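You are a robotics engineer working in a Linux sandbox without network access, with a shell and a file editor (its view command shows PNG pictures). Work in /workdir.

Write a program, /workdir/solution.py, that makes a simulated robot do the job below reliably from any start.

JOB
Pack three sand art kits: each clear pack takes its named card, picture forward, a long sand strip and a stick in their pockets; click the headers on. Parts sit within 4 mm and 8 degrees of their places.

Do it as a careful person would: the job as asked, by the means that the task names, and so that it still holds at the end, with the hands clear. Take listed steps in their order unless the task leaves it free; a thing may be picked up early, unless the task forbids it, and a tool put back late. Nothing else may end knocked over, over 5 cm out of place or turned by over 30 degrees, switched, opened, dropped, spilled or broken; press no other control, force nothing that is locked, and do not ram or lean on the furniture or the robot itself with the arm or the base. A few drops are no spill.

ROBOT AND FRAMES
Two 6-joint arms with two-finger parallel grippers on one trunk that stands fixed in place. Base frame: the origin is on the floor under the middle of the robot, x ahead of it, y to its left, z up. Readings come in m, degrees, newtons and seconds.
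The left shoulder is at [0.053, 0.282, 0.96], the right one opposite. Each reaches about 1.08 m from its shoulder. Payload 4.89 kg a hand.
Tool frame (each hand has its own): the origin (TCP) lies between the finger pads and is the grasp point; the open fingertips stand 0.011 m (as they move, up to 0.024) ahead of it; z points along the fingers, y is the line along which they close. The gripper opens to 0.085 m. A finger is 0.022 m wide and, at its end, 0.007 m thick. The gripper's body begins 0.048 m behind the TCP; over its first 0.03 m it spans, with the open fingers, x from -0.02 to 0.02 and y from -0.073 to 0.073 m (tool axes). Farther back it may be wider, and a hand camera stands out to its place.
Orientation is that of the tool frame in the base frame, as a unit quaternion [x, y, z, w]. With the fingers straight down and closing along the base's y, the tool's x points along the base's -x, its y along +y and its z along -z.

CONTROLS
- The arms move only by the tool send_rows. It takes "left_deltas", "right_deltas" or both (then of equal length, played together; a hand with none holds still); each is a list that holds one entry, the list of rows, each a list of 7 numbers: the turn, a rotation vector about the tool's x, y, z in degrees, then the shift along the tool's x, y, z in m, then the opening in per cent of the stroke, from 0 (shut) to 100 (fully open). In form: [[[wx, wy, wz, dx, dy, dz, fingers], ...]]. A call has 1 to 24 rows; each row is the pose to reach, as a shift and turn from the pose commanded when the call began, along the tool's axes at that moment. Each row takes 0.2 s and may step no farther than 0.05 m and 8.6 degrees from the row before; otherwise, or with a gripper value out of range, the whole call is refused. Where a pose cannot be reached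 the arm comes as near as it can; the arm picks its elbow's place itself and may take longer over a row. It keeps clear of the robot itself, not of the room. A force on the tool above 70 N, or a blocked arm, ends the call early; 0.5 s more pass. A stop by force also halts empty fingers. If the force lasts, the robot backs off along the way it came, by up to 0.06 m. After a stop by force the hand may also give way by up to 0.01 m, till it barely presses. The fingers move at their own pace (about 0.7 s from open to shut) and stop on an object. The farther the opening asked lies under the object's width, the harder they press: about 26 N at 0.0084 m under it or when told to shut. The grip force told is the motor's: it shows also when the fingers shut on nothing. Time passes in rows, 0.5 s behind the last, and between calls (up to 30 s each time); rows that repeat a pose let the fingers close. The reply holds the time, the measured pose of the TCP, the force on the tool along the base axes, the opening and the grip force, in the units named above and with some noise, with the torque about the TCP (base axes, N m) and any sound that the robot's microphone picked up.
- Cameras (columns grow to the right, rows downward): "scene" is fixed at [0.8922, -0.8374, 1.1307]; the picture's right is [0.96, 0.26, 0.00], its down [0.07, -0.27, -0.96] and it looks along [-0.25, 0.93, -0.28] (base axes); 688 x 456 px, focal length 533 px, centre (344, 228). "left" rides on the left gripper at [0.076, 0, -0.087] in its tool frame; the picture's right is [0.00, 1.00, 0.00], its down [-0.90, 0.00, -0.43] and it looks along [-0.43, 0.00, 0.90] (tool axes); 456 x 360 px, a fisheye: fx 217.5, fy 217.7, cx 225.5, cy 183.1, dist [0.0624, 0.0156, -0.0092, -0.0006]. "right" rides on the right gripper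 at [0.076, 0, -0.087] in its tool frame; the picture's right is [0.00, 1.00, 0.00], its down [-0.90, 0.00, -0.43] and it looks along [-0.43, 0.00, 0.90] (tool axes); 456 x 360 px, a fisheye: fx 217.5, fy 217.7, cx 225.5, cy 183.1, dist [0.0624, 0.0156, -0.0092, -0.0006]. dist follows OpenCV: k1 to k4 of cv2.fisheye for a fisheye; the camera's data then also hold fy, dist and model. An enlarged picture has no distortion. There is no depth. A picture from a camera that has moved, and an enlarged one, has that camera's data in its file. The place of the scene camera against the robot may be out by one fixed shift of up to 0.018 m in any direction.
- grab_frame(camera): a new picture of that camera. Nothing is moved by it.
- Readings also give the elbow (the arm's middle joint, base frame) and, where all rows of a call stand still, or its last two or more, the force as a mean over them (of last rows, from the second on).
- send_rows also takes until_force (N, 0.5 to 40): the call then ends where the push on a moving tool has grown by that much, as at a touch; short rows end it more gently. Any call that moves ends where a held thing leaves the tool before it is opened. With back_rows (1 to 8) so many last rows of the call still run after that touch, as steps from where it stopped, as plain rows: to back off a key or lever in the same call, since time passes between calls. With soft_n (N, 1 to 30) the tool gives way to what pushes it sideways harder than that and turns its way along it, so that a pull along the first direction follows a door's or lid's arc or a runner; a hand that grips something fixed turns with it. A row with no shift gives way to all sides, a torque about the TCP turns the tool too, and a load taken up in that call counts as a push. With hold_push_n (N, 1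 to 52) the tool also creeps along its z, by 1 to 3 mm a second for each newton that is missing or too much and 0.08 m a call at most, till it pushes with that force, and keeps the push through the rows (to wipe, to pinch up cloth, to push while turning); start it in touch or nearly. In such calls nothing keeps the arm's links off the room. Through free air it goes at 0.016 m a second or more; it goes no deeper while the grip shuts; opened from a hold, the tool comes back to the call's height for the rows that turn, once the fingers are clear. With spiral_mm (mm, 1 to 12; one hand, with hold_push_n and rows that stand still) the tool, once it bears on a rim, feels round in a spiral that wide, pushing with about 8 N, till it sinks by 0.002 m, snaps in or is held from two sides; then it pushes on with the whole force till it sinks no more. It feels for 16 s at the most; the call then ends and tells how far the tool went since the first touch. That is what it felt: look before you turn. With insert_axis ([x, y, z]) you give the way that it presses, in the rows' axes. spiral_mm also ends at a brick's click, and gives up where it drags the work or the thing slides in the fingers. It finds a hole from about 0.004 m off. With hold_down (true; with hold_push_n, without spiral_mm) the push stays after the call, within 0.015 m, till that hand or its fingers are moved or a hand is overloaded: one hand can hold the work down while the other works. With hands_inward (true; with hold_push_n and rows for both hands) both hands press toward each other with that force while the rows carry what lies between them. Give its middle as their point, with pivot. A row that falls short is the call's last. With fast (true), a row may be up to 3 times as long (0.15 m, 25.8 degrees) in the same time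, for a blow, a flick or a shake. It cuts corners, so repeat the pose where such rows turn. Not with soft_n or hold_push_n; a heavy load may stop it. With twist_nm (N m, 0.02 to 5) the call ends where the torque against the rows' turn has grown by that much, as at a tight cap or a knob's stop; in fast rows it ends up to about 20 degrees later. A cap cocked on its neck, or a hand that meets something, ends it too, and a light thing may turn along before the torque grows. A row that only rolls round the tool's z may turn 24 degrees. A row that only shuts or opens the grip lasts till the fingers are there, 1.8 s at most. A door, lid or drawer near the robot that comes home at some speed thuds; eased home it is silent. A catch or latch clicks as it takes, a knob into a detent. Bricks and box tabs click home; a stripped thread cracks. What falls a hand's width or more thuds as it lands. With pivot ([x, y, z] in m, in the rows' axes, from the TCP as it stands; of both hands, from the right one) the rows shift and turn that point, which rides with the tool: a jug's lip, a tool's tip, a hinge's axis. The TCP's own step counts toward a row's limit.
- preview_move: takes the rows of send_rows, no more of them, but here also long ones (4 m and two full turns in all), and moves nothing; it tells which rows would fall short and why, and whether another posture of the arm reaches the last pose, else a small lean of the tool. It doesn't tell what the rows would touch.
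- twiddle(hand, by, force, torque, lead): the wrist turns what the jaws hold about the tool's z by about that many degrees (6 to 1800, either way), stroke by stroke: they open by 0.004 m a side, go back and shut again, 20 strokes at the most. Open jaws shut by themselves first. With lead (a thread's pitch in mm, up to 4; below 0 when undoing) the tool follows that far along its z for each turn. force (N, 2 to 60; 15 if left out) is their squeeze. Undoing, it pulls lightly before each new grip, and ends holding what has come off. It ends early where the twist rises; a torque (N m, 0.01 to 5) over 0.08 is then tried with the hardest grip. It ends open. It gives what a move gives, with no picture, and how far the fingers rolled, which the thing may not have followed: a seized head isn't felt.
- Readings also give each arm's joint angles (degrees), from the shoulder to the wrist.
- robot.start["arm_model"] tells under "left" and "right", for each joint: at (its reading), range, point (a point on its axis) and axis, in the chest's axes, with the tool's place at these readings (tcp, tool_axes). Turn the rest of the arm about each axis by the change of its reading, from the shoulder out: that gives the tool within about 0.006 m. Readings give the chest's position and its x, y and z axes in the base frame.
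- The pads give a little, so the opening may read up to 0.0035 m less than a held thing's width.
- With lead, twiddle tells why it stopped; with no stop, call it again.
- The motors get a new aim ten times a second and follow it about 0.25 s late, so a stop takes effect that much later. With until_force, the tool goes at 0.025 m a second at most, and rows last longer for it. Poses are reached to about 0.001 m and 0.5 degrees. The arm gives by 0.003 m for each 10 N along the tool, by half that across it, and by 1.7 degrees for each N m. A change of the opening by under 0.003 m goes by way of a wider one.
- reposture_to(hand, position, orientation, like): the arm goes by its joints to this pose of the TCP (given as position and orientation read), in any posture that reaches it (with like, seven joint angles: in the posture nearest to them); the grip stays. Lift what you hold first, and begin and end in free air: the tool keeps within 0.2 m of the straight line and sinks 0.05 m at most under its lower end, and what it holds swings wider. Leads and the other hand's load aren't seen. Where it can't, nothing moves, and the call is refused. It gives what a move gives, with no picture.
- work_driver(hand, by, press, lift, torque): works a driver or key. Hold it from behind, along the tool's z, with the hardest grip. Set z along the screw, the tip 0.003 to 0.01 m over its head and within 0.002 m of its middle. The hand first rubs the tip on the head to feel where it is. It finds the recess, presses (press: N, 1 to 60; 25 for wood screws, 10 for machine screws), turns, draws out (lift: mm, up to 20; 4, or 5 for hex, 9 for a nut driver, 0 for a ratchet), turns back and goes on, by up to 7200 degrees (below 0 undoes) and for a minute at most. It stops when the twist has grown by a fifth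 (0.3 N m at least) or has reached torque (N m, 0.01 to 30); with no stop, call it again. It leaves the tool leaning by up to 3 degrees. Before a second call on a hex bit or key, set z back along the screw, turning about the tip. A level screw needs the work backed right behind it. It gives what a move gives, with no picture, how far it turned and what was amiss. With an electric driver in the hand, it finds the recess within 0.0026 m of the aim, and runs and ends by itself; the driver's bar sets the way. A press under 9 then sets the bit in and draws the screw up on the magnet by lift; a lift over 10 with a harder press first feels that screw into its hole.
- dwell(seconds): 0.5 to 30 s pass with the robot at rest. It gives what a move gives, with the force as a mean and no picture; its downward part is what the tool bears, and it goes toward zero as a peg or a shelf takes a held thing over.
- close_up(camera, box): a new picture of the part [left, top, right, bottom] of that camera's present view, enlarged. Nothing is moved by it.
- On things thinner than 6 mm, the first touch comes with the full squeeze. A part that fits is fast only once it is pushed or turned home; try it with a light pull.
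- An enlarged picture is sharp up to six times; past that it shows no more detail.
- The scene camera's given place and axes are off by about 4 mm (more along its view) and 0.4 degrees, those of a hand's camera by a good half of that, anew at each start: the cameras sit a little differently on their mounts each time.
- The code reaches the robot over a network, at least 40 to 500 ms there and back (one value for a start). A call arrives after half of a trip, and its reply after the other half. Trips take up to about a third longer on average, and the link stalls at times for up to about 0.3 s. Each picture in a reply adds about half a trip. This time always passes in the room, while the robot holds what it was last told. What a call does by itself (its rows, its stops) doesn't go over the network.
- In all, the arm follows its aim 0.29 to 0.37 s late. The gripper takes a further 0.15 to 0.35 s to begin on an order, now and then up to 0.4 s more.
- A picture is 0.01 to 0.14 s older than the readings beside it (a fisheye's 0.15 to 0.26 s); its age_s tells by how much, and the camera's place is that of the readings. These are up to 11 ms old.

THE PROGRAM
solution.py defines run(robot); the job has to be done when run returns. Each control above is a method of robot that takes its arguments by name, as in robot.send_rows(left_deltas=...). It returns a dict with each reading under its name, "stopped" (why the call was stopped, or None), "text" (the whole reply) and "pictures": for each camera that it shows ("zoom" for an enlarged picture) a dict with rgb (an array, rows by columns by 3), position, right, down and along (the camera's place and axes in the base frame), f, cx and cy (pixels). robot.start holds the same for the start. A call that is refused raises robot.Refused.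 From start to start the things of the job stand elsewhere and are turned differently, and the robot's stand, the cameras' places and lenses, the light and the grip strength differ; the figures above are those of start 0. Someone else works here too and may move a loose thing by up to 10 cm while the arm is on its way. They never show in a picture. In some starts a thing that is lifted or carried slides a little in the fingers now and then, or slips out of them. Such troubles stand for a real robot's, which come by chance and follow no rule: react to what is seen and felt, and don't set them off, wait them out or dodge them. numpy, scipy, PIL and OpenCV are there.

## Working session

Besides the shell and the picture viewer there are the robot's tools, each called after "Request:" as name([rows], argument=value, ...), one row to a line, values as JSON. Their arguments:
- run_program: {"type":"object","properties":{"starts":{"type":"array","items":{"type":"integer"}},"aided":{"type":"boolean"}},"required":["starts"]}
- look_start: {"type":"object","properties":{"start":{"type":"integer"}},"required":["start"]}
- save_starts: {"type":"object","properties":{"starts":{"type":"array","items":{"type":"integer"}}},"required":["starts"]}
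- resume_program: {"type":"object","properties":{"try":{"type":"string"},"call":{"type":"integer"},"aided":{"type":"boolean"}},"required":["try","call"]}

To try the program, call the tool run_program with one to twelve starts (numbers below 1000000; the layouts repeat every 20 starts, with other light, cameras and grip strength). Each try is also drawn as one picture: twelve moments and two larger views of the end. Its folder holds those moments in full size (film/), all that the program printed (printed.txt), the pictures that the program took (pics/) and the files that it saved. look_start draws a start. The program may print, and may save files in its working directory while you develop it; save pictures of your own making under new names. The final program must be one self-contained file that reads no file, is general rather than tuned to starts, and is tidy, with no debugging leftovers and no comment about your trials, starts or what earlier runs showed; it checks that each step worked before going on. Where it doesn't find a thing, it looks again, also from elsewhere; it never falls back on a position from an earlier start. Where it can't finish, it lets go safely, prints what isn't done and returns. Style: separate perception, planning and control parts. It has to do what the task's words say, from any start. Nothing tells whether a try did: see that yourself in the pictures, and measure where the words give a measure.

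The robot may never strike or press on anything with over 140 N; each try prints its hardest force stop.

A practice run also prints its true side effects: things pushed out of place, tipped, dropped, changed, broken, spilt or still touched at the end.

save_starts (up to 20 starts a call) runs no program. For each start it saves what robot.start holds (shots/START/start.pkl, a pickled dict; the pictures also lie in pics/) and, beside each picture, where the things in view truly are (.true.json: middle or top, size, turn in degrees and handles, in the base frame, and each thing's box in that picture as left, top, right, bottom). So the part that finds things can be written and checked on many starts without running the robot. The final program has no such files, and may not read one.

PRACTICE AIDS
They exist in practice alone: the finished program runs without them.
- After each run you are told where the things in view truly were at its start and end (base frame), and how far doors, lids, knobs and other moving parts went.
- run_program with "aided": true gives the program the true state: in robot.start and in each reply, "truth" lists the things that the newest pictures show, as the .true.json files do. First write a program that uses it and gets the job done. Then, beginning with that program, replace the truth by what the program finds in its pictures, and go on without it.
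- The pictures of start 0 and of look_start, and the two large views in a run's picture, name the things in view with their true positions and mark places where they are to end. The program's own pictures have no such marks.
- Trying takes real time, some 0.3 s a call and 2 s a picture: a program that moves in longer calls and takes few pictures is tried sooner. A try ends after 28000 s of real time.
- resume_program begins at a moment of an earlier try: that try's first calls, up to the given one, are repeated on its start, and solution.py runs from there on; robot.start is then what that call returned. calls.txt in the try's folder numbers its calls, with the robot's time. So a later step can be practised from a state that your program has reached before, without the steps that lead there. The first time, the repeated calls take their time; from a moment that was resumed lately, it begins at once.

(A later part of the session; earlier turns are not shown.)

View /workdir/dev/m.png

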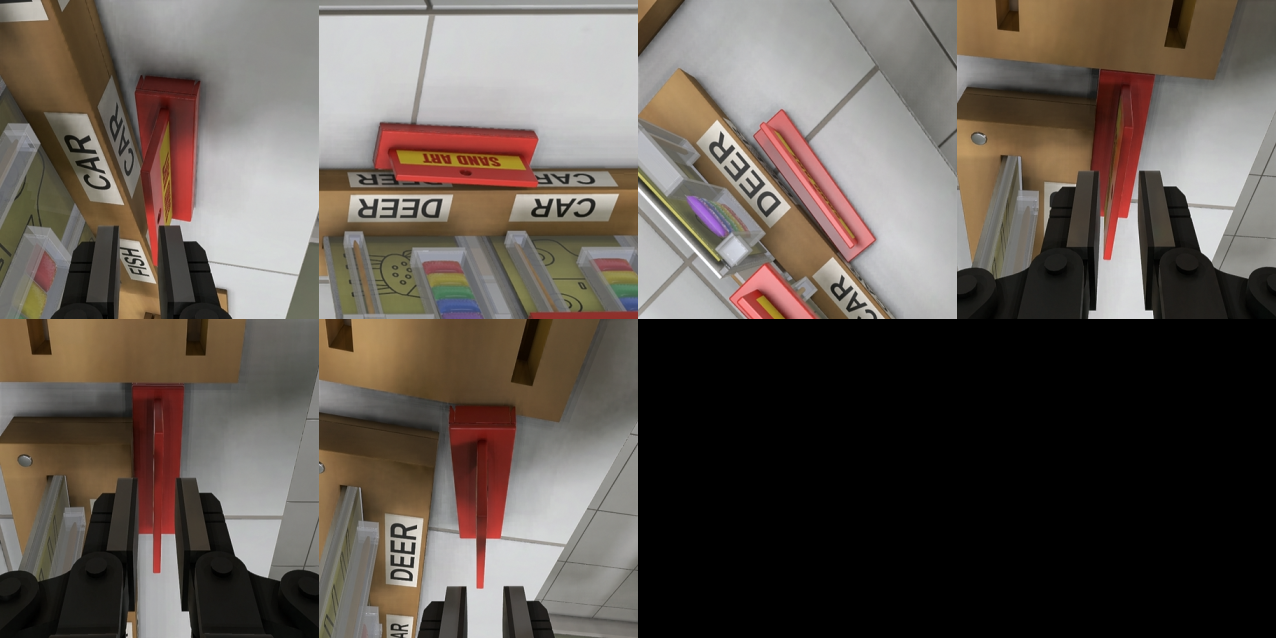

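```bash
cd /workdir/dev; ls; wc -l src/*; cat build.sh; cat src/0_geometry.py
```

```text
a.txt
b.txt
base.py
base2.py
build.sh
cal0.py
cal_start0.pkl
collect_a.py
core.py
drops.py
drops_early.py
drops_only.py
drops_v1.py
ds.py
dslide.py
exp1.py
exp2.py
exp3.py
exp4.py
exp5.py
exp6.py
exp7.py
exp8.py
feas.py
kin.py
lab.py
m.png
m10.png
m6.png
m7.png
mkposes.py
mont.py
only_first.py
ov.py
poses_card,header.pkl
poses_strip,stick.pkl
rect.py
rep.sh
rep2.sh
rep3.sh
sc0.png
sc12.png
sc18.png
sc6.png
showlog.py
spy.py
src
src_v1
src_v2
src_v3
src_v4
src_v5
steps.py
sub.py
syn.py
t1.py
t2.py
tf.py
tk.py
tm.out
tm.py
tp.py
ts.py
wrap.py
  262 src/0_geometry.py
  430 src/1_perception.py
  424 src/2_planning.py
  676 src/3_control.py
 1792 total
#!/bin/bash
# build.sh [extra files...]  -> solution.py ; "build.sh final" gives the core alone
cd /workdir/dev
cat src/*.py > core.py
if [ "$1" = final ]; then cp core.py ../solution.py; else cat core.py "$@" wrap.py > ../solution.py; fi
python3 -m py_compile ../solution.py && wc -l ../solution.py
"""Pack three sand art kits: card, sand strip and stick into each clear pack, then the headers.

Lengths are in mm and angles in degrees; only the robot's own interface uses metres.
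The file has four parts: geometry and models, perception, planning, control.
"""
import itertools
from dataclasses import dataclass, replace

import cv2
import numpy as np
from scipy.spatial.transform import Rotation

# ======================================================================================
# Geometry and models
# ======================================================================================


class Pose:
    """A rigid placement: position p and rotation matrix R."""

    def __init__(self, p=(0, 0, 0), R=np.eye(3)):
        self.p, self.R = np.array(p, float), np.array(R, float)

    def __matmul__(self, other):
        if isinstance(other, Pose):
            return Pose(self @ other.p, self.R @ other.R)
        return np.asarray(other, float) @ self.R.T + self.p

    def inv(self):
        return Pose(-self.R.T @ self.p, self.R.T)

    def raised(self, height):
        return Pose(self.p + (0, 0, height), self.R)

    def back(self, distance):
        """A hand pose drawn back along its fingers."""
        return self @ Pose((0, 0, -distance))

    def coords(self):
        """The six numbers that place() takes."""
        return np.r_[self.p, Rotation.from_matrix(self.R).as_euler('xyz', degrees=True)]


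def place(x=0, y=0, z=0, roll=0, pitch=0, yaw=0):
    return Pose((x, y, z), Rotation.from_euler('xyz', (roll, pitch, yaw), degrees=True).as_matrix())


def turn_of(R):
    return Rotation.from_matrix(R).as_rotvec(degrees=True)


def near(a, b, shift, turn):
    return np.linalg.norm(a.p - b.p) < shift and np.linalg.norm(turn_of(a.R.T @ b.R)) < turn


def unit(v):
    return v / np.maximum(np.linalg.norm(v, axis=-1, keepdims=True), 1e-9)


def lattice(xs, ys, zs):
    return np.array(list(itertools.product(*map(np.atleast_1d, (xs, ys, zs)))), float)


def box(x, y, z):
    """A box as its lowest and highest corner; a single number is a width about zero."""
    return np.array([(-s / 2, s / 2) if np.isscalar(s) else s for s in (x, y, z)], float).T


def pierces(eye, points, corners, reach=np.inf):
    """For each point whether the ray from the eye through it meets a box; a reach of 1 ends at the point."""
    rays = points - eye
    crossings = (corners[:, None] - eye) / np.where(np.abs(rays) < 1e-9, 1e-9, rays)
    return crossings.min(0).max(-1) < np.minimum(crossings.max(0).min(-1), reach)


# The hand. Poses of a hand are those of its tool frame.
DOWN = Pose(R=np.diag([-1.0, 1.0, -1.0]))
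MOUNT = Pose((75.7, 0, -87.5), [[0, -0.9026, -0.4305], [1, 0, 0], [0, -0.4305, 0.9026]])
FINGER_REACH = 24.0      # shut fingertips, ahead of the tool's origin
STROKE = 85.0


def finger_reach(opening):
    return FINGER_REACH - 13 * (opening / STROKE) ** 3


def finger_boxes(opening):
    return [box(24, sorted((side * opening / 2, side * (opening / 2 + 24))), (-50, 24 - 0.15 * opening)) for side in (1, -1)]


def ramp(value, zero, one):
    return np.clip((value - zero) / (one - zero), 0, 1)


def hues(centre, spread, least, most=1.0):
    """A colour test that gives 0 to 1 from hue (degrees), saturation and value."""
    def test(hue, saturation, value):
        off = np.abs((hue - centre + 180) % 360 - 180)
        return (ramp(off, spread + 7, spread) * ramp(saturation, least - 0.12, least)
                * ramp(saturation, most + 0.12, most) * ramp(value, 0.06, 0.12))
    return test


def either(*tests):
    return lambda *hsv: np.max([test(*hsv) for test in tests], axis=0)


def other_than(test):
    return lambda *hsv: 1 - test(*hsv)


def pale(hue, saturation, value):
    return ramp(saturation, 0.36, 0.22) * ramp(value, 0.22, 0.36)


def cream(hue, saturation, value):
    """The back of a card: a shade warmer than the white around it."""
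    warmth = saturation * np.cos(np.radians(hue - 47))
    white = np.percentile(np.append(warmth[(saturation < 0.2) & (value > 0.4)], 0), 25)
    return ramp(warmth - white, 0.025, 0.05) * ramp(saturation, 0.3, 0.2) * ramp(value, 0.2, 0.3)


def sliver(hue, saturation, value):
    """A thin line of bamboo, even against wood."""
    ridge = cv2.morphologyEx(saturation * value, cv2.MORPH_TOPHAT, cv2.getStructuringElement(cv2.MORPH_ELLIPSE, (13, 13)))
    return ramp(ridge, 0.02, 0.08) * hues(36, 9, 0.3, 0.7)(hue, saturation, value)


WOOD = hues(33, 8, 0.36, 0.62)
BAMBOO = hues(36, 7, 0.38, 0.68)
LIME = hues(59, 9, 0.38, 0.62)
RED = hues(0, 11, 0.36)
HEADER_COLOURS = either(RED, hues(28, 24, 0.64))
PURPLE, BLUE, GREEN = hues(277, 22, 0.3), hues(222, 18, 0.35), hues(120, 28, 0.3)
YELLOW, PINK = hues(51, 7, 0.58), hues(353, 12, 0.4)
SAND_COLOURS = either(PURPLE, BLUE, GREEN, YELLOW, PINK)
NOT_WOOD = other_than(WOOD)
PALE_LIME, PALE_BAMBOO = hues(59, 11, 0.22, 0.7), hues(35, 9, 0.25, 0.75)      # inside a pack, or in the lamps' glare
EITHER_FACE = either(PALE_LIME, cream)


@dataclass(frozen=True, eq=False)
class Kind:
    """A sort of part. Its frame lies in the middle of its foot: x through it, y along it, z up."""
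    name: str
    boxes: tuple        # its shape
    colour: object
    probes: tuple       # (colour test, weight, points) that mark it out in a picture
    marks: tuple        # the same for a part that has fallen
    clear: float        # how well these marks fit in a sure find
    rest: float         # its pitch when it lies on the counter
    foot: float         # height of its foot over the counter while it waits
    play: tuple         # how far its waiting pose may differ from a rough find
    thickness: float    # between the finger pads
    bite: float         # how far below its top the fingertips hold it
    pocket: tuple       # where its foot ends up, in the frame of a pack

    @property
    def height(self):
        return max(b[1, 2] for b in self.boxes)

    @property
    def middle(self):
        return np.array((0, 0, self.height / 2))

    @property
    def core(self):
        """The ends of the middle stretch of its axis."""
        return lattice(0, 0, (0.3 * self.height, 0.7 * self.height))

    def points(self, count):
        """Points spread through the part, that many along each edge."""
        return np.concatenate([lattice(*np.linspace(*corners, count).T) for corners in self.boxes])


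CARD = Kind('card', (box(1, 77, (0, 118)),), LIME,
            ((LIME, 1.0, lattice(-5, (-33, -18, 18, 33), 112)),
             (LIME, 1.0, lattice(-3, (-33, 33), (35, 60, 85))),
             (LIME, -0.5, lattice(-4, (-45, 45), (50, 75, 100))),
             (LIME, -0.5, lattice(-6, (-25, 0, 25), 126))),
            ((EITHER_FACE, 1.0, lattice(0, (0, -34, -17, 17, 34), (59, 5, 23, 41, 77, 95, 113))),
             (EITHER_FACE, -0.5, lattice(0, (-44, 44), range(5, 114, 18))),
             (EITHER_FACE, -0.5, lattice(0, range(-34, 35, 17), (-6, 124)))),
            clear=0.72, rest=90, foot=5, play=(8, 6, 1.5, 1, 5, 12), thickness=1, bite=20, pocket=(5.4, 0, -121))
STRIP = Kind('strip', (box(1, 21.5, (0, 68)),), SAND_COLOURS,
             ((PURPLE, 0.8, lattice(0, (0, -6, 6), 61)),
              (BLUE, 0.7, lattice(0, (0, -6, 6), 47.5)),
              (GREEN, 0.5, lattice(0, (0, -6, 6), 34)),
              (SAND_COLOURS, -0.6, lattice(0, (-17, 17), (47, 61)))),
             (*((colour, 0.2, lattice(0, (0, -6, 6), (z, z - 3, z + 3)))
                for colour, z in ((GREEN, 34), (PURPLE, 61), (BLUE, 47.5), (YELLOW, 20.5), (PINK, 7))),
              (SAND_COLOURS, -0.5, lattice(0, (-14, 14), range(7, 62, 9)))),
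             clear=0.56, rest=90, foot=4, play=(6, 6, 1.5, 1, 2, 3), thickness=6, bite=18, pocket=(-2.7, 18.9, -71))
STRIP_PILLOWS = box(5.2, 18, (1, 67))
STICK = Kind('stick', (box(2.7, 2.7, (0, 90)),), BAMBOO,
             ((BAMBOO, 2.0, lattice(0, 0, (80, 72, 76, 84))),
              (BAMBOO, -1.2, lattice(0, (-6, 6), (72, 78, 84))),
              (BAMBOO, -0.6, lattice(0, 0, (95, 99)))),
             ((sliver, 1.0, lattice(0, 0, range(3, 88, 4))),
              (sliver, -0.3, lattice(0, 0, (-8, -4, 94, 98)))),
             clear=0.8, rest=90, foot=4, play=(6, 6, 0, 5, 5, 0), thickness=3, bite=20, pocket=(-2.7, -26.8, -93))
HEADER = Kind('header', (box(24, 91, (0, 10)), box(3, 80, (10, 42))), HEADER_COLOURS,
              ((RED, 1.0, lattice(0, (18, -18, -35, 35), 38)),
               (HEADER_COLOURS, 1.0, lattice((-9, 9), (-40, -20, 0, 20, 40), 6)),
               (HEADER_COLOURS, -0.5, lattice(0, (-54, 54), (0, 40))),
               (HEADER_COLOURS, -0.5, lattice((-21, 21), (-38, 0, 38), 0))),
              ((HEADER_COLOURS, 0.2, lattice(0, range(-36, 37, 12), (14, 21, 28))),
               (RED, 0.3, lattice(0, range(-39, 40, 13), 41)),
               (RED, 0.1, lattice(0, (-39, 39), (20, 30, 36))),
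               (HEADER_COLOURS, 0.4, lattice((-11, 11), (-44, -30, 0, 30, 44), (1, 9))),
               (HEADER_COLOURS, -0.1, lattice((-12, 12), (-49, 49), (0, 10))),
               (HEADER_COLOURS, -0.1, lattice((-16, 16), (-44, 0, 44), (-3, 13))),
               (HEADER_COLOURS, -0.1, lattice((-4, 4), (-42, 0, 42), 46))),
              clear=0.74, rest=108, foot=0, play=(10, 16, 1.5, 0, 0, 14), thickness=3, bite=21, pocket=(0, 0, -8))

KINDS = (CARD, STRIP, STICK, HEADER)

# The stand. Its frame lies on its top face, under the middle pack; x points away from the labels.
PITCH = 97.0
PACK_OFFSETS = (PITCH, 0.0, -PITCH)
STAND_HEIGHT = 27.0
COUNTER = box(3000, 3000, (-127, -STAND_HEIGHT))
STAND = box((-29, 33), 318, (-STAND_HEIGHT, 0))
LANE = -47.0            # parts are carried this far in front of the packs
LANE_END = 131.0        # and come onto that lane here, short of the gaps at the stand's ends
LEDGE = -96.0           # no part is slid further out than this towards the counter's front edge
LABELS = tuple(b + (0, y, 0) for y in PACK_OFFSETS
               for b in (box((-26.2, -8.2), 60, 0), box((-28.9, -28.9), 60, (-21.8, -3.8))))
LABEL_MARGIN = box((-31, -24), 318, (-6, 2))      # round the thin line of wood between the upper and the lower labels
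BETWEEN_LABELS = [side * y for side in (1, -1) for y in (40, 48, 57, 138, 152)]
ON_LABELS = [y + dy for y in PACK_OFFSETS for dy in (-23, 0, 23)]
STAND_PROBES = ((WOOD, 0.2, lattice(-17, (48, 40, 57), 0)),
                (WOOD, 0.8, lattice(-17, BETWEEN_LABELS, 0)),
                (WOOD, 1.0, lattice(-29, BETWEEN_LABELS, -13)),
                (WOOD, -1.0, lattice(-17, ON_LABELS, 0)),
                (WOOD, -1.0, lattice(-29, ON_LABELS, -13)))

# The block that holds strips and sticks. Its frame lies at the foot of the middle strip.
BLOCK = box(160, (-60, 26), (-4, 18))
ROW_OF_STICKS = box(135, (-48, -40), (0, 92))

# The card rack: a rail in the frame of the card that stands in it, the board in that of the middle card.
RAIL = box(24, 72, (-5, 17))
BOARD = box(142, 248, (-5, 0))

# A pack. Its frame lies in the middle of its rim's top face; it leans in the stand's slot.
PACK_IN_STAND = place(-3.4, 0, 104.8, pitch=-2)
PACK_PLAY = 4.8         # how far its rim can rock back from there
PACK_ROCK_RADIUS = 116.0
RIM = box(18.4, 86, (-10, 0))
PACKS = box(22, 282, (-126, 0))
BACK_BOARD = box((7.2, 9.2), 84, (-126, 0))

# How much ink (0 to 9) each cell of a coarse grid holds, on the stand's labels and on the cards.
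LABEL_PRINTS = {
    'fish': '113543525452514311004611828432937400004842822283927400002400525552504200',
    'car': '111455215414654111002801117716529000002902267856675000000466261154216100',
    'deer': '164515543555346551290468531753164291290568421742166750176516664565442161'}
CARD_PRINTS = {
    'fish': '00000000000021001457651036657770411555405435955564344384467684000146843024637552',
    'car': '00004200000495100005487101634664274515605649332055664700363406300363366322265784',
    'deer': '00000033001000121550000095500000774554564155386300354643003546430026286312795456'}
```

```bash
cd /workdir/dev; cat src/2_planning.py
```

```text
# ======================================================================================
# Planning
# ======================================================================================


def heading(tool):
    """How far a hand is turned about the vertical from DOWN."""
    _, _, z, w = Rotation.from_matrix(tool.R @ DOWN.R.T).as_quat(canonical=True)
    return np.degrees(2 * np.arctan2(z, w))


def glide(start, goal, shift, turn, about=0, bow=np.zeros(3)):
    """Even steps from start to goal. The heading turns by the angle nearest to about; bow bends the line."""
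    a = heading(start)
    b = a + about + (heading(goal) - a - about + 180) % 360 - 180
    swing = place(yaw=-a).R @ start.R
    change = turn_of(swing.T @ place(yaw=-b).R @ goal.R)
    length = np.linalg.norm(goal.p - start.p) + np.pi * np.linalg.norm(bow)
    count = max(length / shift, (abs(b - a) + np.linalg.norm(change)) / turn, 1)
    return [Pose(start.p + t * (goal.p - start.p) + np.sin(np.pi * t) * bow,
                 place(yaw=a + t * (b - a)).R @ swing @ Rotation.from_rotvec(t * change, degrees=True).as_matrix())
            for t in np.linspace(0, 1, int(np.ceil(count)) + 1)[1:]]


def viewpoint(target, distance, elevation, azimuth):
    """The hand pose whose camera looks at the target from that far, that high and along that heading."""
    frame = Pose(target, place(pitch=elevation, yaw=azimuth).R)
    return frame @ Pose((-distance, 0, 0), [[0, 0, 1], [1, 0, 0], [0, 1, 0]]) @ MOUNT.inv()


def overviews(sign):
    """Hand poses for a wide look over the counter, the usual one first."""
    return [viewpoint((x, sign * y, 760), *how, sign * azimuth) for x, y, how, azimuth in (
        (950, 230, (630, 44), 0), (860, 100, (440, 68), -45), (860, 420, (480, 60), 10), (800, -80, (440, 66), -50))]


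def parking(sign):
    return viewpoint((830, 400 * sign, 760), 540, 52, 0)


def shoulder(sign):
    return np.array((60, 420 * sign, 960))


def posture(tool, sign):
    """For a hand pose: the roll of the wrist, and the two joints that link the forearm to the hand."""
    wrist = tool.back(242).p
    x, y, _ = wrist - shoulder(sign)
    bearing = np.degrees(np.arctan2(y, x) + sign * np.arcsin(127 / np.hypot(x, y)))
    ahead, aside, _ = place(yaw=bearing).R.T
    link = unit(np.cross(tool.R[:, 2], aside))
    link *= np.sign(link @ ahead)
    joint = wrist - 100 * link
    return np.degrees(np.arctan2(-link @ tool.R[:, 1], -link @ tool.R[:, 0])), joint, joint + 127 * sign * aside


def stretch(tool, sign):
    return np.linalg.norm(posture(tool, sign)[2] - shoulder(sign))


def within_reach(tool, sign):
    """Whether an arm can hold its hand there with some stretch and some wrist roll to spare."""
    roll, _, forearm_end = posture(tool, sign)
    return np.linalg.norm(forearm_end - shoulder(sign)) < 800 and abs(roll) < 170


def homeward(tool, sign):
    return unit((shoulder(sign) - tool.p) * (1, 1, 0))


def route(start, goal, sign, shift, turn):
    """A glide that does not wind up the wrist, and bends towards the shoulder where it would overstretch the arm."""
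    about = posture(goal, sign)[0] - posture(start, sign)[0]
    limit = max(805, stretch(start, sign), stretch(goal, sign)) + 4
    ways = [glide(start, goal, shift, turn, about, bow * homeward(goal, sign)) for bow in (0, 40, 80, 130)]
    return next((way for way in ways if all(stretch(tool, sign) < limit for tool in way)), ways[0])


# The nearly shut hand as balls in its own frame (x, y, z, radius): fingers, knuckles, wrist plate, wrist and camera.
HAND = np.array([(x, s * y, z, r) for s in (1, -1) for x, y, z, r in (
    (7, 9.5, 20, 4), (-7, 9.5, 20, 4), *((x, 11.5, z, 7) for x in (4, -4) for z in (13, 5, -3, -11)),
    (0, 20, -29, 14), (0, 33, -42, 18), (0, 42, -62, 21), (0, 14, -64, 21),
    (-42, 9, -89, 9), (-33, 28, -89, 9), (-14, 41, -89, 9), (14, 41, -89, 9), (33, 28, -89, 9),
    (0, 0, -120, 52), (0, 0, -160, 52), (0, 0, -205, 52), (0, 0, -245, 62), (50, 0, -108, 24), (78, 8, -96, 22))])
FINGERTIP = lattice((-11, 11), (-7, 7), FINGER_REACH - np.array((0, 6, 14, 24)))        # the edges of the shut fingers


def clearance(balls, obstacles):
    """The least gap between balls (x, y, z, radius) and obstacles (pose, box)."""
    gaps = []
    for pose, corners in obstacles:
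        local = pose.inv() @ balls[:, :3]
        gaps.append(np.min(np.linalg.norm(local - np.clip(local, *corners), axis=1) - balls[:, 3]))
    return min(gaps, default=np.inf)


def hand_balls(tools, opening=11):
    x, y, z, radius = HAND.T
    moving = ramp(z, -75, -20)
    centres = np.c_[x, y + np.sign(y) * moving * (opening - 11) / 2, z - moving * (FINGER_REACH - finger_reach(opening))]
    return np.concatenate([np.c_[tool @ centres, radius] for tool in tools])


def arm_balls(tool, sign):
    return np.array([(*joint, 65) for joint in posture(tool, sign)[1:]])


def gap_between(balls, others):
    return np.min(np.linalg.norm(balls[:, None, :3] - others[:, :3], axis=-1) - balls[:, 3:] - others[:, 3])


def lies_within(points, pose, corners, margin):
    """Whether all the points are inside a box, give or take the margin."""
    return all(clearance(np.r_[point, 0][None], [(pose, corners)]) < margin for point in points)


def search_spots(stand, origin):
    """Places on the counter whose surroundings together cover the work area, the nearest to the origin first."""
    spots = stand @ lattice((-60, 100, 250), np.arange(-600, 500, 150), -STAND_HEIGHT)
    return sorted(spots, key=lambda spot: np.linalg.norm((spot - origin)[:2] * (1.5, 1)))


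def vantage_points(target, sign, blockers, turn):
    """Three hand poses, far apart, with the clearest look down at the target; every other turn gives lower ones."""
    def view_of(tool):
        eye, ring = (tool @ MOUNT).p, target + lattice((-15, 0, 15), (-15, 0, 15), 6)
        return np.sum(~np.any([pierces(pose.inv() @ eye, pose.inv() @ ring, corners, 1) for pose, corners in blockers], axis=0))

    def spread(tool):
        return min(np.linalg.norm((tool @ MOUNT).p - (other @ MOUNT).p) for other in chosen) - 0.5 * abs(heading(tool))

    elevations, widest = (((80, 62, 48), 120), ((58, 45, 34), 60))[turn % 2]
    tools = [viewpoint(target, 340, elevation, azimuth)
             for elevation in elevations for azimuth in sorted(range(-widest, widest + 1, 20), key=abs)]
    tools = [tool for tool in tools if within_reach(tool, sign) and clearance(hand_balls([tool], STROKE), blockers) > 12]
    tools.sort(key=view_of, reverse=True)
    tools = [tool for tool in tools if view_of(tool) >= view_of(tools[:3][-1])]
    chosen = tools[:1]
    while len(chosen) < min(3, len(tools)):
        chosen.append(max(tools, key=spread))
    return sorted(chosen, key=heading)


def pocket_pose(pack, kind, index, height, across=0.0, along=0.0):
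    """The pose of a part that stands in line with its pocket, its foot that high over the rim."""
    return pack @ place(kind.pocket[0] + across, kind.pocket[1] + PACK_OFFSETS[index] + along, height)


def waiting_pose(pack, kind, index):
    """Where a part is held to be measured: over the rim's front, so that the back boards show behind it."""
    return pocket_pose(pack, kind, index, 25, -13 - kind.pocket[0])


def raised_to_look(pack, tool, sign):
    """A carrying hand, raised as far as need be for its camera to see the packs' back edge against the stand."""
    rises = np.arange(145 - (pack.inv() @ tool @ MOUNT).p[2], 4, -8)
    return next((tool.raised(rise) for rise in rises if within_reach(tool.raised(rise), sign)), tool)


def way_in_front(level, kind, index, pick, sign, height):
    """Hand poses that carry a part along the front of the packs, clear of their mouths.

    level is the pack's frame without its lean. A tall part leans towards the packs, so that it
    would topple away from the counter's edge if it were lost.
    """
    def leaning(tool):
        foot = Pose((tool @ pick.hold.inv()).p, level.R)
        tools = (foot @ place(pitch=lean) @ foot.inv() @ tool for lean in ((12, 8, 4) if kind is not HEADER else ()))
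        return next((leaned for leaned in tools if within_reach(leaned, sign)), tool)

    lane = [level @ Pose((LANE, y, height)) @ pick.hold for y in (sign * LANE_END, PACK_OFFSETS[index] + kind.pocket[1])]
    return [pick.way[0], *map(leaning, (pick.way[1], *lane))]


def front_viewpoint(pack, index, distance=225, elevation=0):
    return viewpoint(pack @ (0, PACK_OFFSETS[index], -7), distance, elevation, pack.coords()[5])


def pushing_pose(pack, kind, index, tool):
    """Where a shut hand, turned as it is, has its lower fingertip corner on the top of a part that is home."""
    top = pocket_pose(pack, kind, index, max(kind.pocket[2] + kind.height, 0)).p
    corners = lattice((-11, 11), 0, FINGER_REACH) @ tool.R.T
    return Pose(top - corners[np.argmin(corners[:, 2])], tool.R)


def with_lean(pack, stand):
    """The pack's pose with the lean that goes with the place of its rim."""
    coords = (stand.inv() @ pack).coords()
    rocked = np.degrees((coords[0] - PACK_IN_STAND.p[0]) / PACK_ROCK_RADIUS)
    coords[4] = np.clip(PACK_IN_STAND.coords()[4] + rocked, -2, 2)
    return stand @ place(*coords)


@dataclass
class Pick:
    hold: Pose          # the hand in the part's frame
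    grasp: Pose
    hover: Pose
    way: tuple          # hand poses up to the height at which the part is carried
    width: float        # of the part between the pads
    opening: float      # of the fingers before they shut
    cost: float = 0

    def moved(self, change):
        return replace(self, grasp=change @ self.grasp, hover=change @ self.hover, way=tuple(change @ tool for tool in self.way))


def top_hold(kind, sign, tilt, offset, bite):
    """The hand in the frame of a part that it holds by the top, tilted towards its own arm."""
    return place(0, offset, kind.height - bite, roll=-sign * tilt) @ place(yaw=-90 * sign) @ DOWN.back(FINGER_REACH)


def grasp_choices(kind):
    """Ways to take a part, the plainest first: cost, flip, tilt in the pads' plane, offset, bite, lean, retreat."""
    ranges = (0,) if kind is CARD else (0, 180), range(0, 51, 5), (0,), (kind.bite,), (0,), (0, 50)
    if kind is HEADER:
        ranges = (0, 180), range(-25, 46, 5), (0, 14, -14, 26, -26, 33, -33), (kind.bite, 13), (0, 15, -15), (0, 50, 100)
    return sorted((abs(tilt - 5) + 1.5 * abs(offset) + 2 * (kind.bite - bite) + 4 * abs(lean) + 0.2 * retreat,
                   flip, tilt, offset, bite, lean, retreat)
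                  for flip, tilt, offset, bite, lean, retreat in itertools.product(*ranges))


def plan_pick(kind, part, sign, goals, carry_height, obstacles):
    """The simplest grasp that takes a part from where it waits and can hold it at the goals; None if none."""
    opening = 13 if kind is HEADER else kind.thickness + 22
    if abs(part.coords()[4]) < 6:
        part = part @ place(z=10, pitch=-part.coords()[4]) @ place(z=-10)     # upright in its slot
    for cost, flip, tilt, offset, bite, lean, retreat in grasp_choices(kind):
        hold, tips = top_hold(kind, sign, tilt, offset, bite), place(0, offset, kind.height - bite)
        grasp = part @ place(yaw=flip) @ tips @ place(pitch=lean) @ tips.inv() @ hold
        if clearance(hand_balls([grasp], opening), obstacles) < 2:
            continue
        hover, lift = (Pose(grasp.p + height * part.R[:, 2], grasp.R) for height in (bite + 20, 50))
        top = Pose(grasp.p + retreat * homeward(grasp, sign), grasp.R).raised(carry_height - part.p[2])
        if not all(within_reach(tool, sign) for tool in (grasp, lift, top, *(goal @ hold for goal in goals))):
            continue
        tools = glide(grasp, lift, 13, 5) + glide(lift, top, 25, 5)
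        feet = [(*foot, 10) for tool in tools[3:] for foot in tool @ hold.inv() @ lattice(0, (-36, 0, 36), 12) if kind is HEADER]
        if clearance(np.array([*hand_balls(tools), *feet]), obstacles) > 2:
            return Pick(hold, grasp, hover, (lift, top), kind.thickness, opening, cost)
    return None


def pinch_choices(kind, part):
    """Places to pinch a fallen part that leave its top free: cost, fingertips in the part's frame, width, opening."""
    if kind is HEADER:
        return [(0, place(yaw=side) @ place(-2, y, 5, pitch=90) @ place(yaw=90), 10, 22) for side in (0, 180) for y in (32, -32)]
    if kind is CARD:    # by its long edges; where one lies higher, the hand stays nearly level and reaches down to the other
        slant = np.degrees(np.arctan(part.R[2, 1] / (part.R[2, 0] or 1e-9)))
        slant = np.sign(slant) * (abs(slant) - 3.5) * (6 < abs(slant) < 36)
        low_edge = place(y=-38.5 * np.sign(part.R[2, 1] or 1), yaw=slant)
        middle = low_edge @ place(y=-low_edge.p[1] * np.cos(np.radians(slant)))
        return [(4 * rank + abs(slant), middle @ place(z=z, yaw=side) @ place(pitch=90), 77 * np.cos(np.radians(slant)), STROKE)
                for rank, z in enumerate((59, 45, 73, 30, 88, 17, 101)) for side in (0, 180)]
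    heights, across = {STRIP: ((22, 12, 32), ((0, 23, 35), (180, 23, 35), (90, 6, 20), (270, 6, 20))),
                       STICK: ((35, 48, 22, 10), ((0, 3, 12), (180, 3, 12)))}[kind]
    return [(4 * rank, place(z=z, yaw=side) @ place(pitch=90), width, opening)
            for rank, z in enumerate(heights) for side, width, opening in across]


def plan_pinches(kind, part, sign, carry_height, obstacles):
    """Every way in which a hand can pinch a fallen part."""
    poses = [part] + [part @ place(z=kind.height, roll=180)] * (kind is STICK)
    best_tilt = {CARD: 20, STICK: 30}.get(kind, 0)      # the fingertips' corners reach lower round a thin part than their flat ends
    for pose, (cost, tips, width, opening), tilt, flip in itertools.product(
            poses, pinch_choices(kind, part), range(-50, 51, 10) if kind is CARD else range(-40, 41, 10), (0, 180)):
        hold = (tips @ place(pitch=tilt) @ place(yaw=flip)).back(finger_reach(opening))
        grasp = pose @ hold
        slope = np.degrees(np.arccos(np.clip(-grasp.R[2, 2], -1, 1)))
        hover = grasp.back(30)
        top = Pose((*hover.p[:2], carry_height), hover.R)
        if slope > 75 or width > STROKE / 2 and abs(grasp.R[2, 1]) > 0.1:     # one finger would miss a card's lower edge
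            continue
        if not all(within_reach(tool, sign) for tool in (grasp, hover, top)):
            continue
        if (clearance(np.r_[hand_balls([grasp.back(5 + 0.2 * abs(tilt))], opening), arm_balls(grasp, sign)], obstacles) > 0
                and clearance(hand_balls(glide(hover, top, 25, 5), opening), obstacles) > 0):
            cost += abs(abs(tilt) - best_tilt) + 0.3 * slope + 0.03 * abs(heading(grasp))
            yield Pick(hold, grasp, hover, (hover, top), width, opening, cost)


def ground(points, obstacles):
    """The height of the highest thing under any of the points."""
    def under(pose, corners):
        local = (pose.inv() @ points)[:, :2]
        return np.any(np.all((local > corners[0, :2] - 1) & (local < corners[1, :2] + 1), axis=1))
    return max((pose @ corners[1])[2] for pose, corners in obstacles if under(pose, corners))


def laid_down(kind, part, floors):
    """The pose of a part once it has come to rest just where it is."""
    flat = place(*part @ kind.middle, pitch=kind.rest, yaw=np.degrees(np.arctan2(-part.R[0, 1], part.R[1, 1]))) @ Pose(-kind.middle)
    return flat.raised(ground(flat @ kind.middle[None], floors) - (flat @ kind.points(2))[:, 2].min())


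def touching_down(tool, obstacles):
    """A shut hand, lowered until its fingertips rest on what is under them."""
    tips = tool @ lattice((-11, 0, 11), (-7, 7), FINGER_REACH)
    return tool.raised(ground(tips, obstacles) - tips[:, 2].min())


def pushing_starts(kind, part, lane, turns, obstacles):
    """Poses of a shut hand just behind a part on a lane, or on a stick, which rolls; each with the point that it pushes."""
    body = lane.inv() @ part @ kind.points(15)
    for ahead, turn in itertools.product((-3, 9, 19) if kind is STICK else (-3,), turns):
        tip = FINGERTIP @ turn.R.T @ lane.R
        tip -= tip[tip[:, 2] < tip[:, 2].min() + 1].mean(0)
        met = body[np.abs(body[:, 1]) < np.abs(tip[tip[:, 2] < 2, 1]).max() - 2]
        if len(met) and (ahead < 0 or turn.R[2, 2] < -0.99):
            point = met[np.argmin(met[:, 0] + 0.1 * np.abs(met[:, 1]))]
            lead = tip[tip[:, 2] < np.ptp(met[:, 2]) + 1, 0].max()
            tool = touching_down(Pose(lane @ (tip[0] + (point[0] + ahead - lead, 0, 0)) - turn @ FINGERTIP[0], turn.R), obstacles)
            if (tool @ FINGERTIP)[:, 2].min() < (lane @ point)[2] + 2:
                yield tool, lane @ point


def shoved(kind, part, point, shift):
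    """A lying part after one of its points was moved a little: it slides and turns in the easiest way."""
    middle, radius = part @ kind.middle, 0.3 * kind.height
    lever = np.cross((0, 0, 1), point - middle) / radius
    slide = (shift - lever * (lever @ shift) / (1 + lever @ lever)) * (1, 1, 0)
    return Pose(middle + slide) @ place(yaw=np.degrees(lever @ slide / radius)) @ Pose(-middle) @ part


def way_out(points, walls):
    """Of the points that are inside a wall, the deepest and the shortest level shift that frees it."""
    ways = [(points[0], np.zeros(3))]
    for pose, corners in walls:
        local = pose.inv() @ points
        for point in local[np.all((corners[0] < local) & (local < corners[1]), axis=1)]:
            shifts = ((face - point) * axis for face in corners for axis in np.eye(3)[:2])
            ways.append((pose @ point, pose.R @ min(shifts, key=np.linalg.norm)))
    return max(ways, key=lambda way: np.linalg.norm(way[1]))


def pushed(kind, part, point, step, walls):
    """Poses of a lying part whose point is pushed on step by step, until it jams or turns off the fingertips."""
    start, touched, body = part, part.inv() @ point, kind.points(5)
    while near(start, part, np.inf, 50):
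        point = point + step
        for _ in range(6):
            part = shoved(kind, part, part @ touched, point - part @ touched)
            caught, shift = way_out(part @ body, walls)
            if np.linalg.norm(shift) < 1:
                break
            part = shoved(kind, part, caught, shift)
        else:
            return
        yield part


def plan_slide(kind, part, sign, stand, carry_height, obstacles, leeway):
    """How a hand best pushes a part to where it is easier to pinch: merit, touch and shift; None if no way."""
    middle = part @ kind.middle
    floors = [(pose, corners) for pose, corners in obstacles if corners is COUNTER or corners is BOARD]
    things = [(pose, corners) for pose, corners in obstacles if corners is not COUNTER and corners is not BOARD]
    walls = [(pose, corners + [[2], [-2]]) for pose, corners in things if np.ptp(corners, axis=0).min() > 6]
    ledge = min(LEDGE + 18 * (kind is CARD), (stand.inv() @ middle)[0] - 1)
    turns = [Pose(R=stand.R) @ place(yaw=yaw) @ place(0, 0, 0, *lean * np.array(axis)) @ DOWN for lean in (0, 5, 12, 22, 32, 44)
             for axis in ((1, 0), (-1, 0), (0, 1), (0, -1))[:4 if lean else 1] for yaw in (0, 180, 90, -90, 45, -45, 135, -135)]
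    turns = [turn for turn in turns if within_reach(Pose(middle, turn.R).back(FINGER_REACH), sign)]
    merits = {}

    def is_free(tool):
        return (clearance(hand_balls([tool.raised(3)], 0), things) > leeway
                and within_reach(tool, sign) and clearance(arm_balls(tool, sign), things) > 0)

    def merit(pose):
        cell = tuple(np.r_[pose @ kind.middle, 50 * pose.R[:2, 2]] // 12)
        if cell not in merits:
            pinches = itertools.islice(plan_pinches(kind, pose, sign, carry_height, obstacles), 16)
            room = clearance(np.c_[pose @ kind.core, (0, 0)], things)
            merits[cell] = len(list(pinches)) + 0.1 * min(room, 60)
        return merits[cell]

    def strokes(lane):
        starts = ((tool, point) for tool, point in pushing_starts(kind, part, lane, turns, obstacles)
                  if is_free(tool) and all(is_free(tool.back(30).raised(height)) for height in range(0, 201, 40)))
        for start, point in itertools.islice(starts, 1):
            centred, step = abs((lane.inv() @ middle)[1]) < 5, lane.R @ (5, 0, 0)
            for count, moved in zip(range(1, 21), pushed(kind, part, middle if centred else point, step, walls)):
                tool = touching_down(Pose(count * step) @ start, obstacles)
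                if (stand.inv() @ moved @ kind.middle)[0] < ledge or tool.p[2] > start.p[2] + 1 or not is_free(tool):
                    break
                if count % 3 == 0:
                    doubt = 0.15 * count + 4 * (1 + start.R[2, 2]) + 2 * (not centred)
                    yield merit(laid_down(kind, moved, floors)) - doubt, start, (count + 0.6) * step

    plans = []
    for aside in (0, 12, -12, 24, -24, 36, -36):
        for azimuth in stand.coords()[5] + np.arange(0, 360, 30):
            plans += strokes(place(*middle, yaw=azimuth) @ place(y=aside))
        if any(worth > 14 for worth, _, _ in plans):
            break
    if not plans:
        return None
    worth, tool, shift = max(plans, key=lambda plan: plan[0])
    hover = tool.back(30)
    return worth, Pick(Pose(), tool, hover, (hover, Pose((*hover.p[:2], carry_height), hover.R)), 0, 0), shift


def showing_poses(spot, sign, azimuth):
    """A hand that holds a card up at the spot, and the other hand looking at the card's far side."""
    return place(*spot, pitch=-70, yaw=-sign * azimuth) @ DOWN, viewpoint(spot, 270, 12, 90 * sign)


def plan_handover(kind, spot, pinch, sign, goals):
    """The pose in which one hand offers a pinched part, and how the other hand takes it by its top; None if none."""
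    opening = kind.thickness + (18 if kind is HEADER else 34)
    offsets = (14, -14) if kind is HEADER else (0,)
    facing = place(yaw=-np.degrees(np.arctan2(pinch.hold.R[1, 2], pinch.hold.R[0, 2]))) @ Pose(-kind.middle)
    for tilt, lean, azimuth, flip, offset in itertools.product(
            range(5, 41, 5), (20, 0, 35), (90, 70, 50, 110, 130), (0,) if kind is CARD else (0, 180), offsets):
        hold = top_hold(kind, -sign, tilt, offset, kind.bite)
        part = place(*spot, pitch=-lean) @ place(pitch=45, yaw=-sign * azimuth) @ facing
        offer, grasp = part @ pinch.hold, part @ place(yaw=flip) @ hold
        way = (grasp.back(130), goals[0].raised(50) @ hold)
        if (within_reach(offer, sign) and max(offer.R[2, 2], grasp.R[2, 2]) < -0.3
                and all(within_reach(tool, -sign) for tool in (grasp, *way, *(goal @ hold for goal in goals)))
                and gap_between(hand_balls([offer], pinch.opening), hand_balls([grasp], opening)) > 5):
            return offer, Pick(hold, grasp, grasp.back(45), way, kind.thickness, opening)
    return None
```

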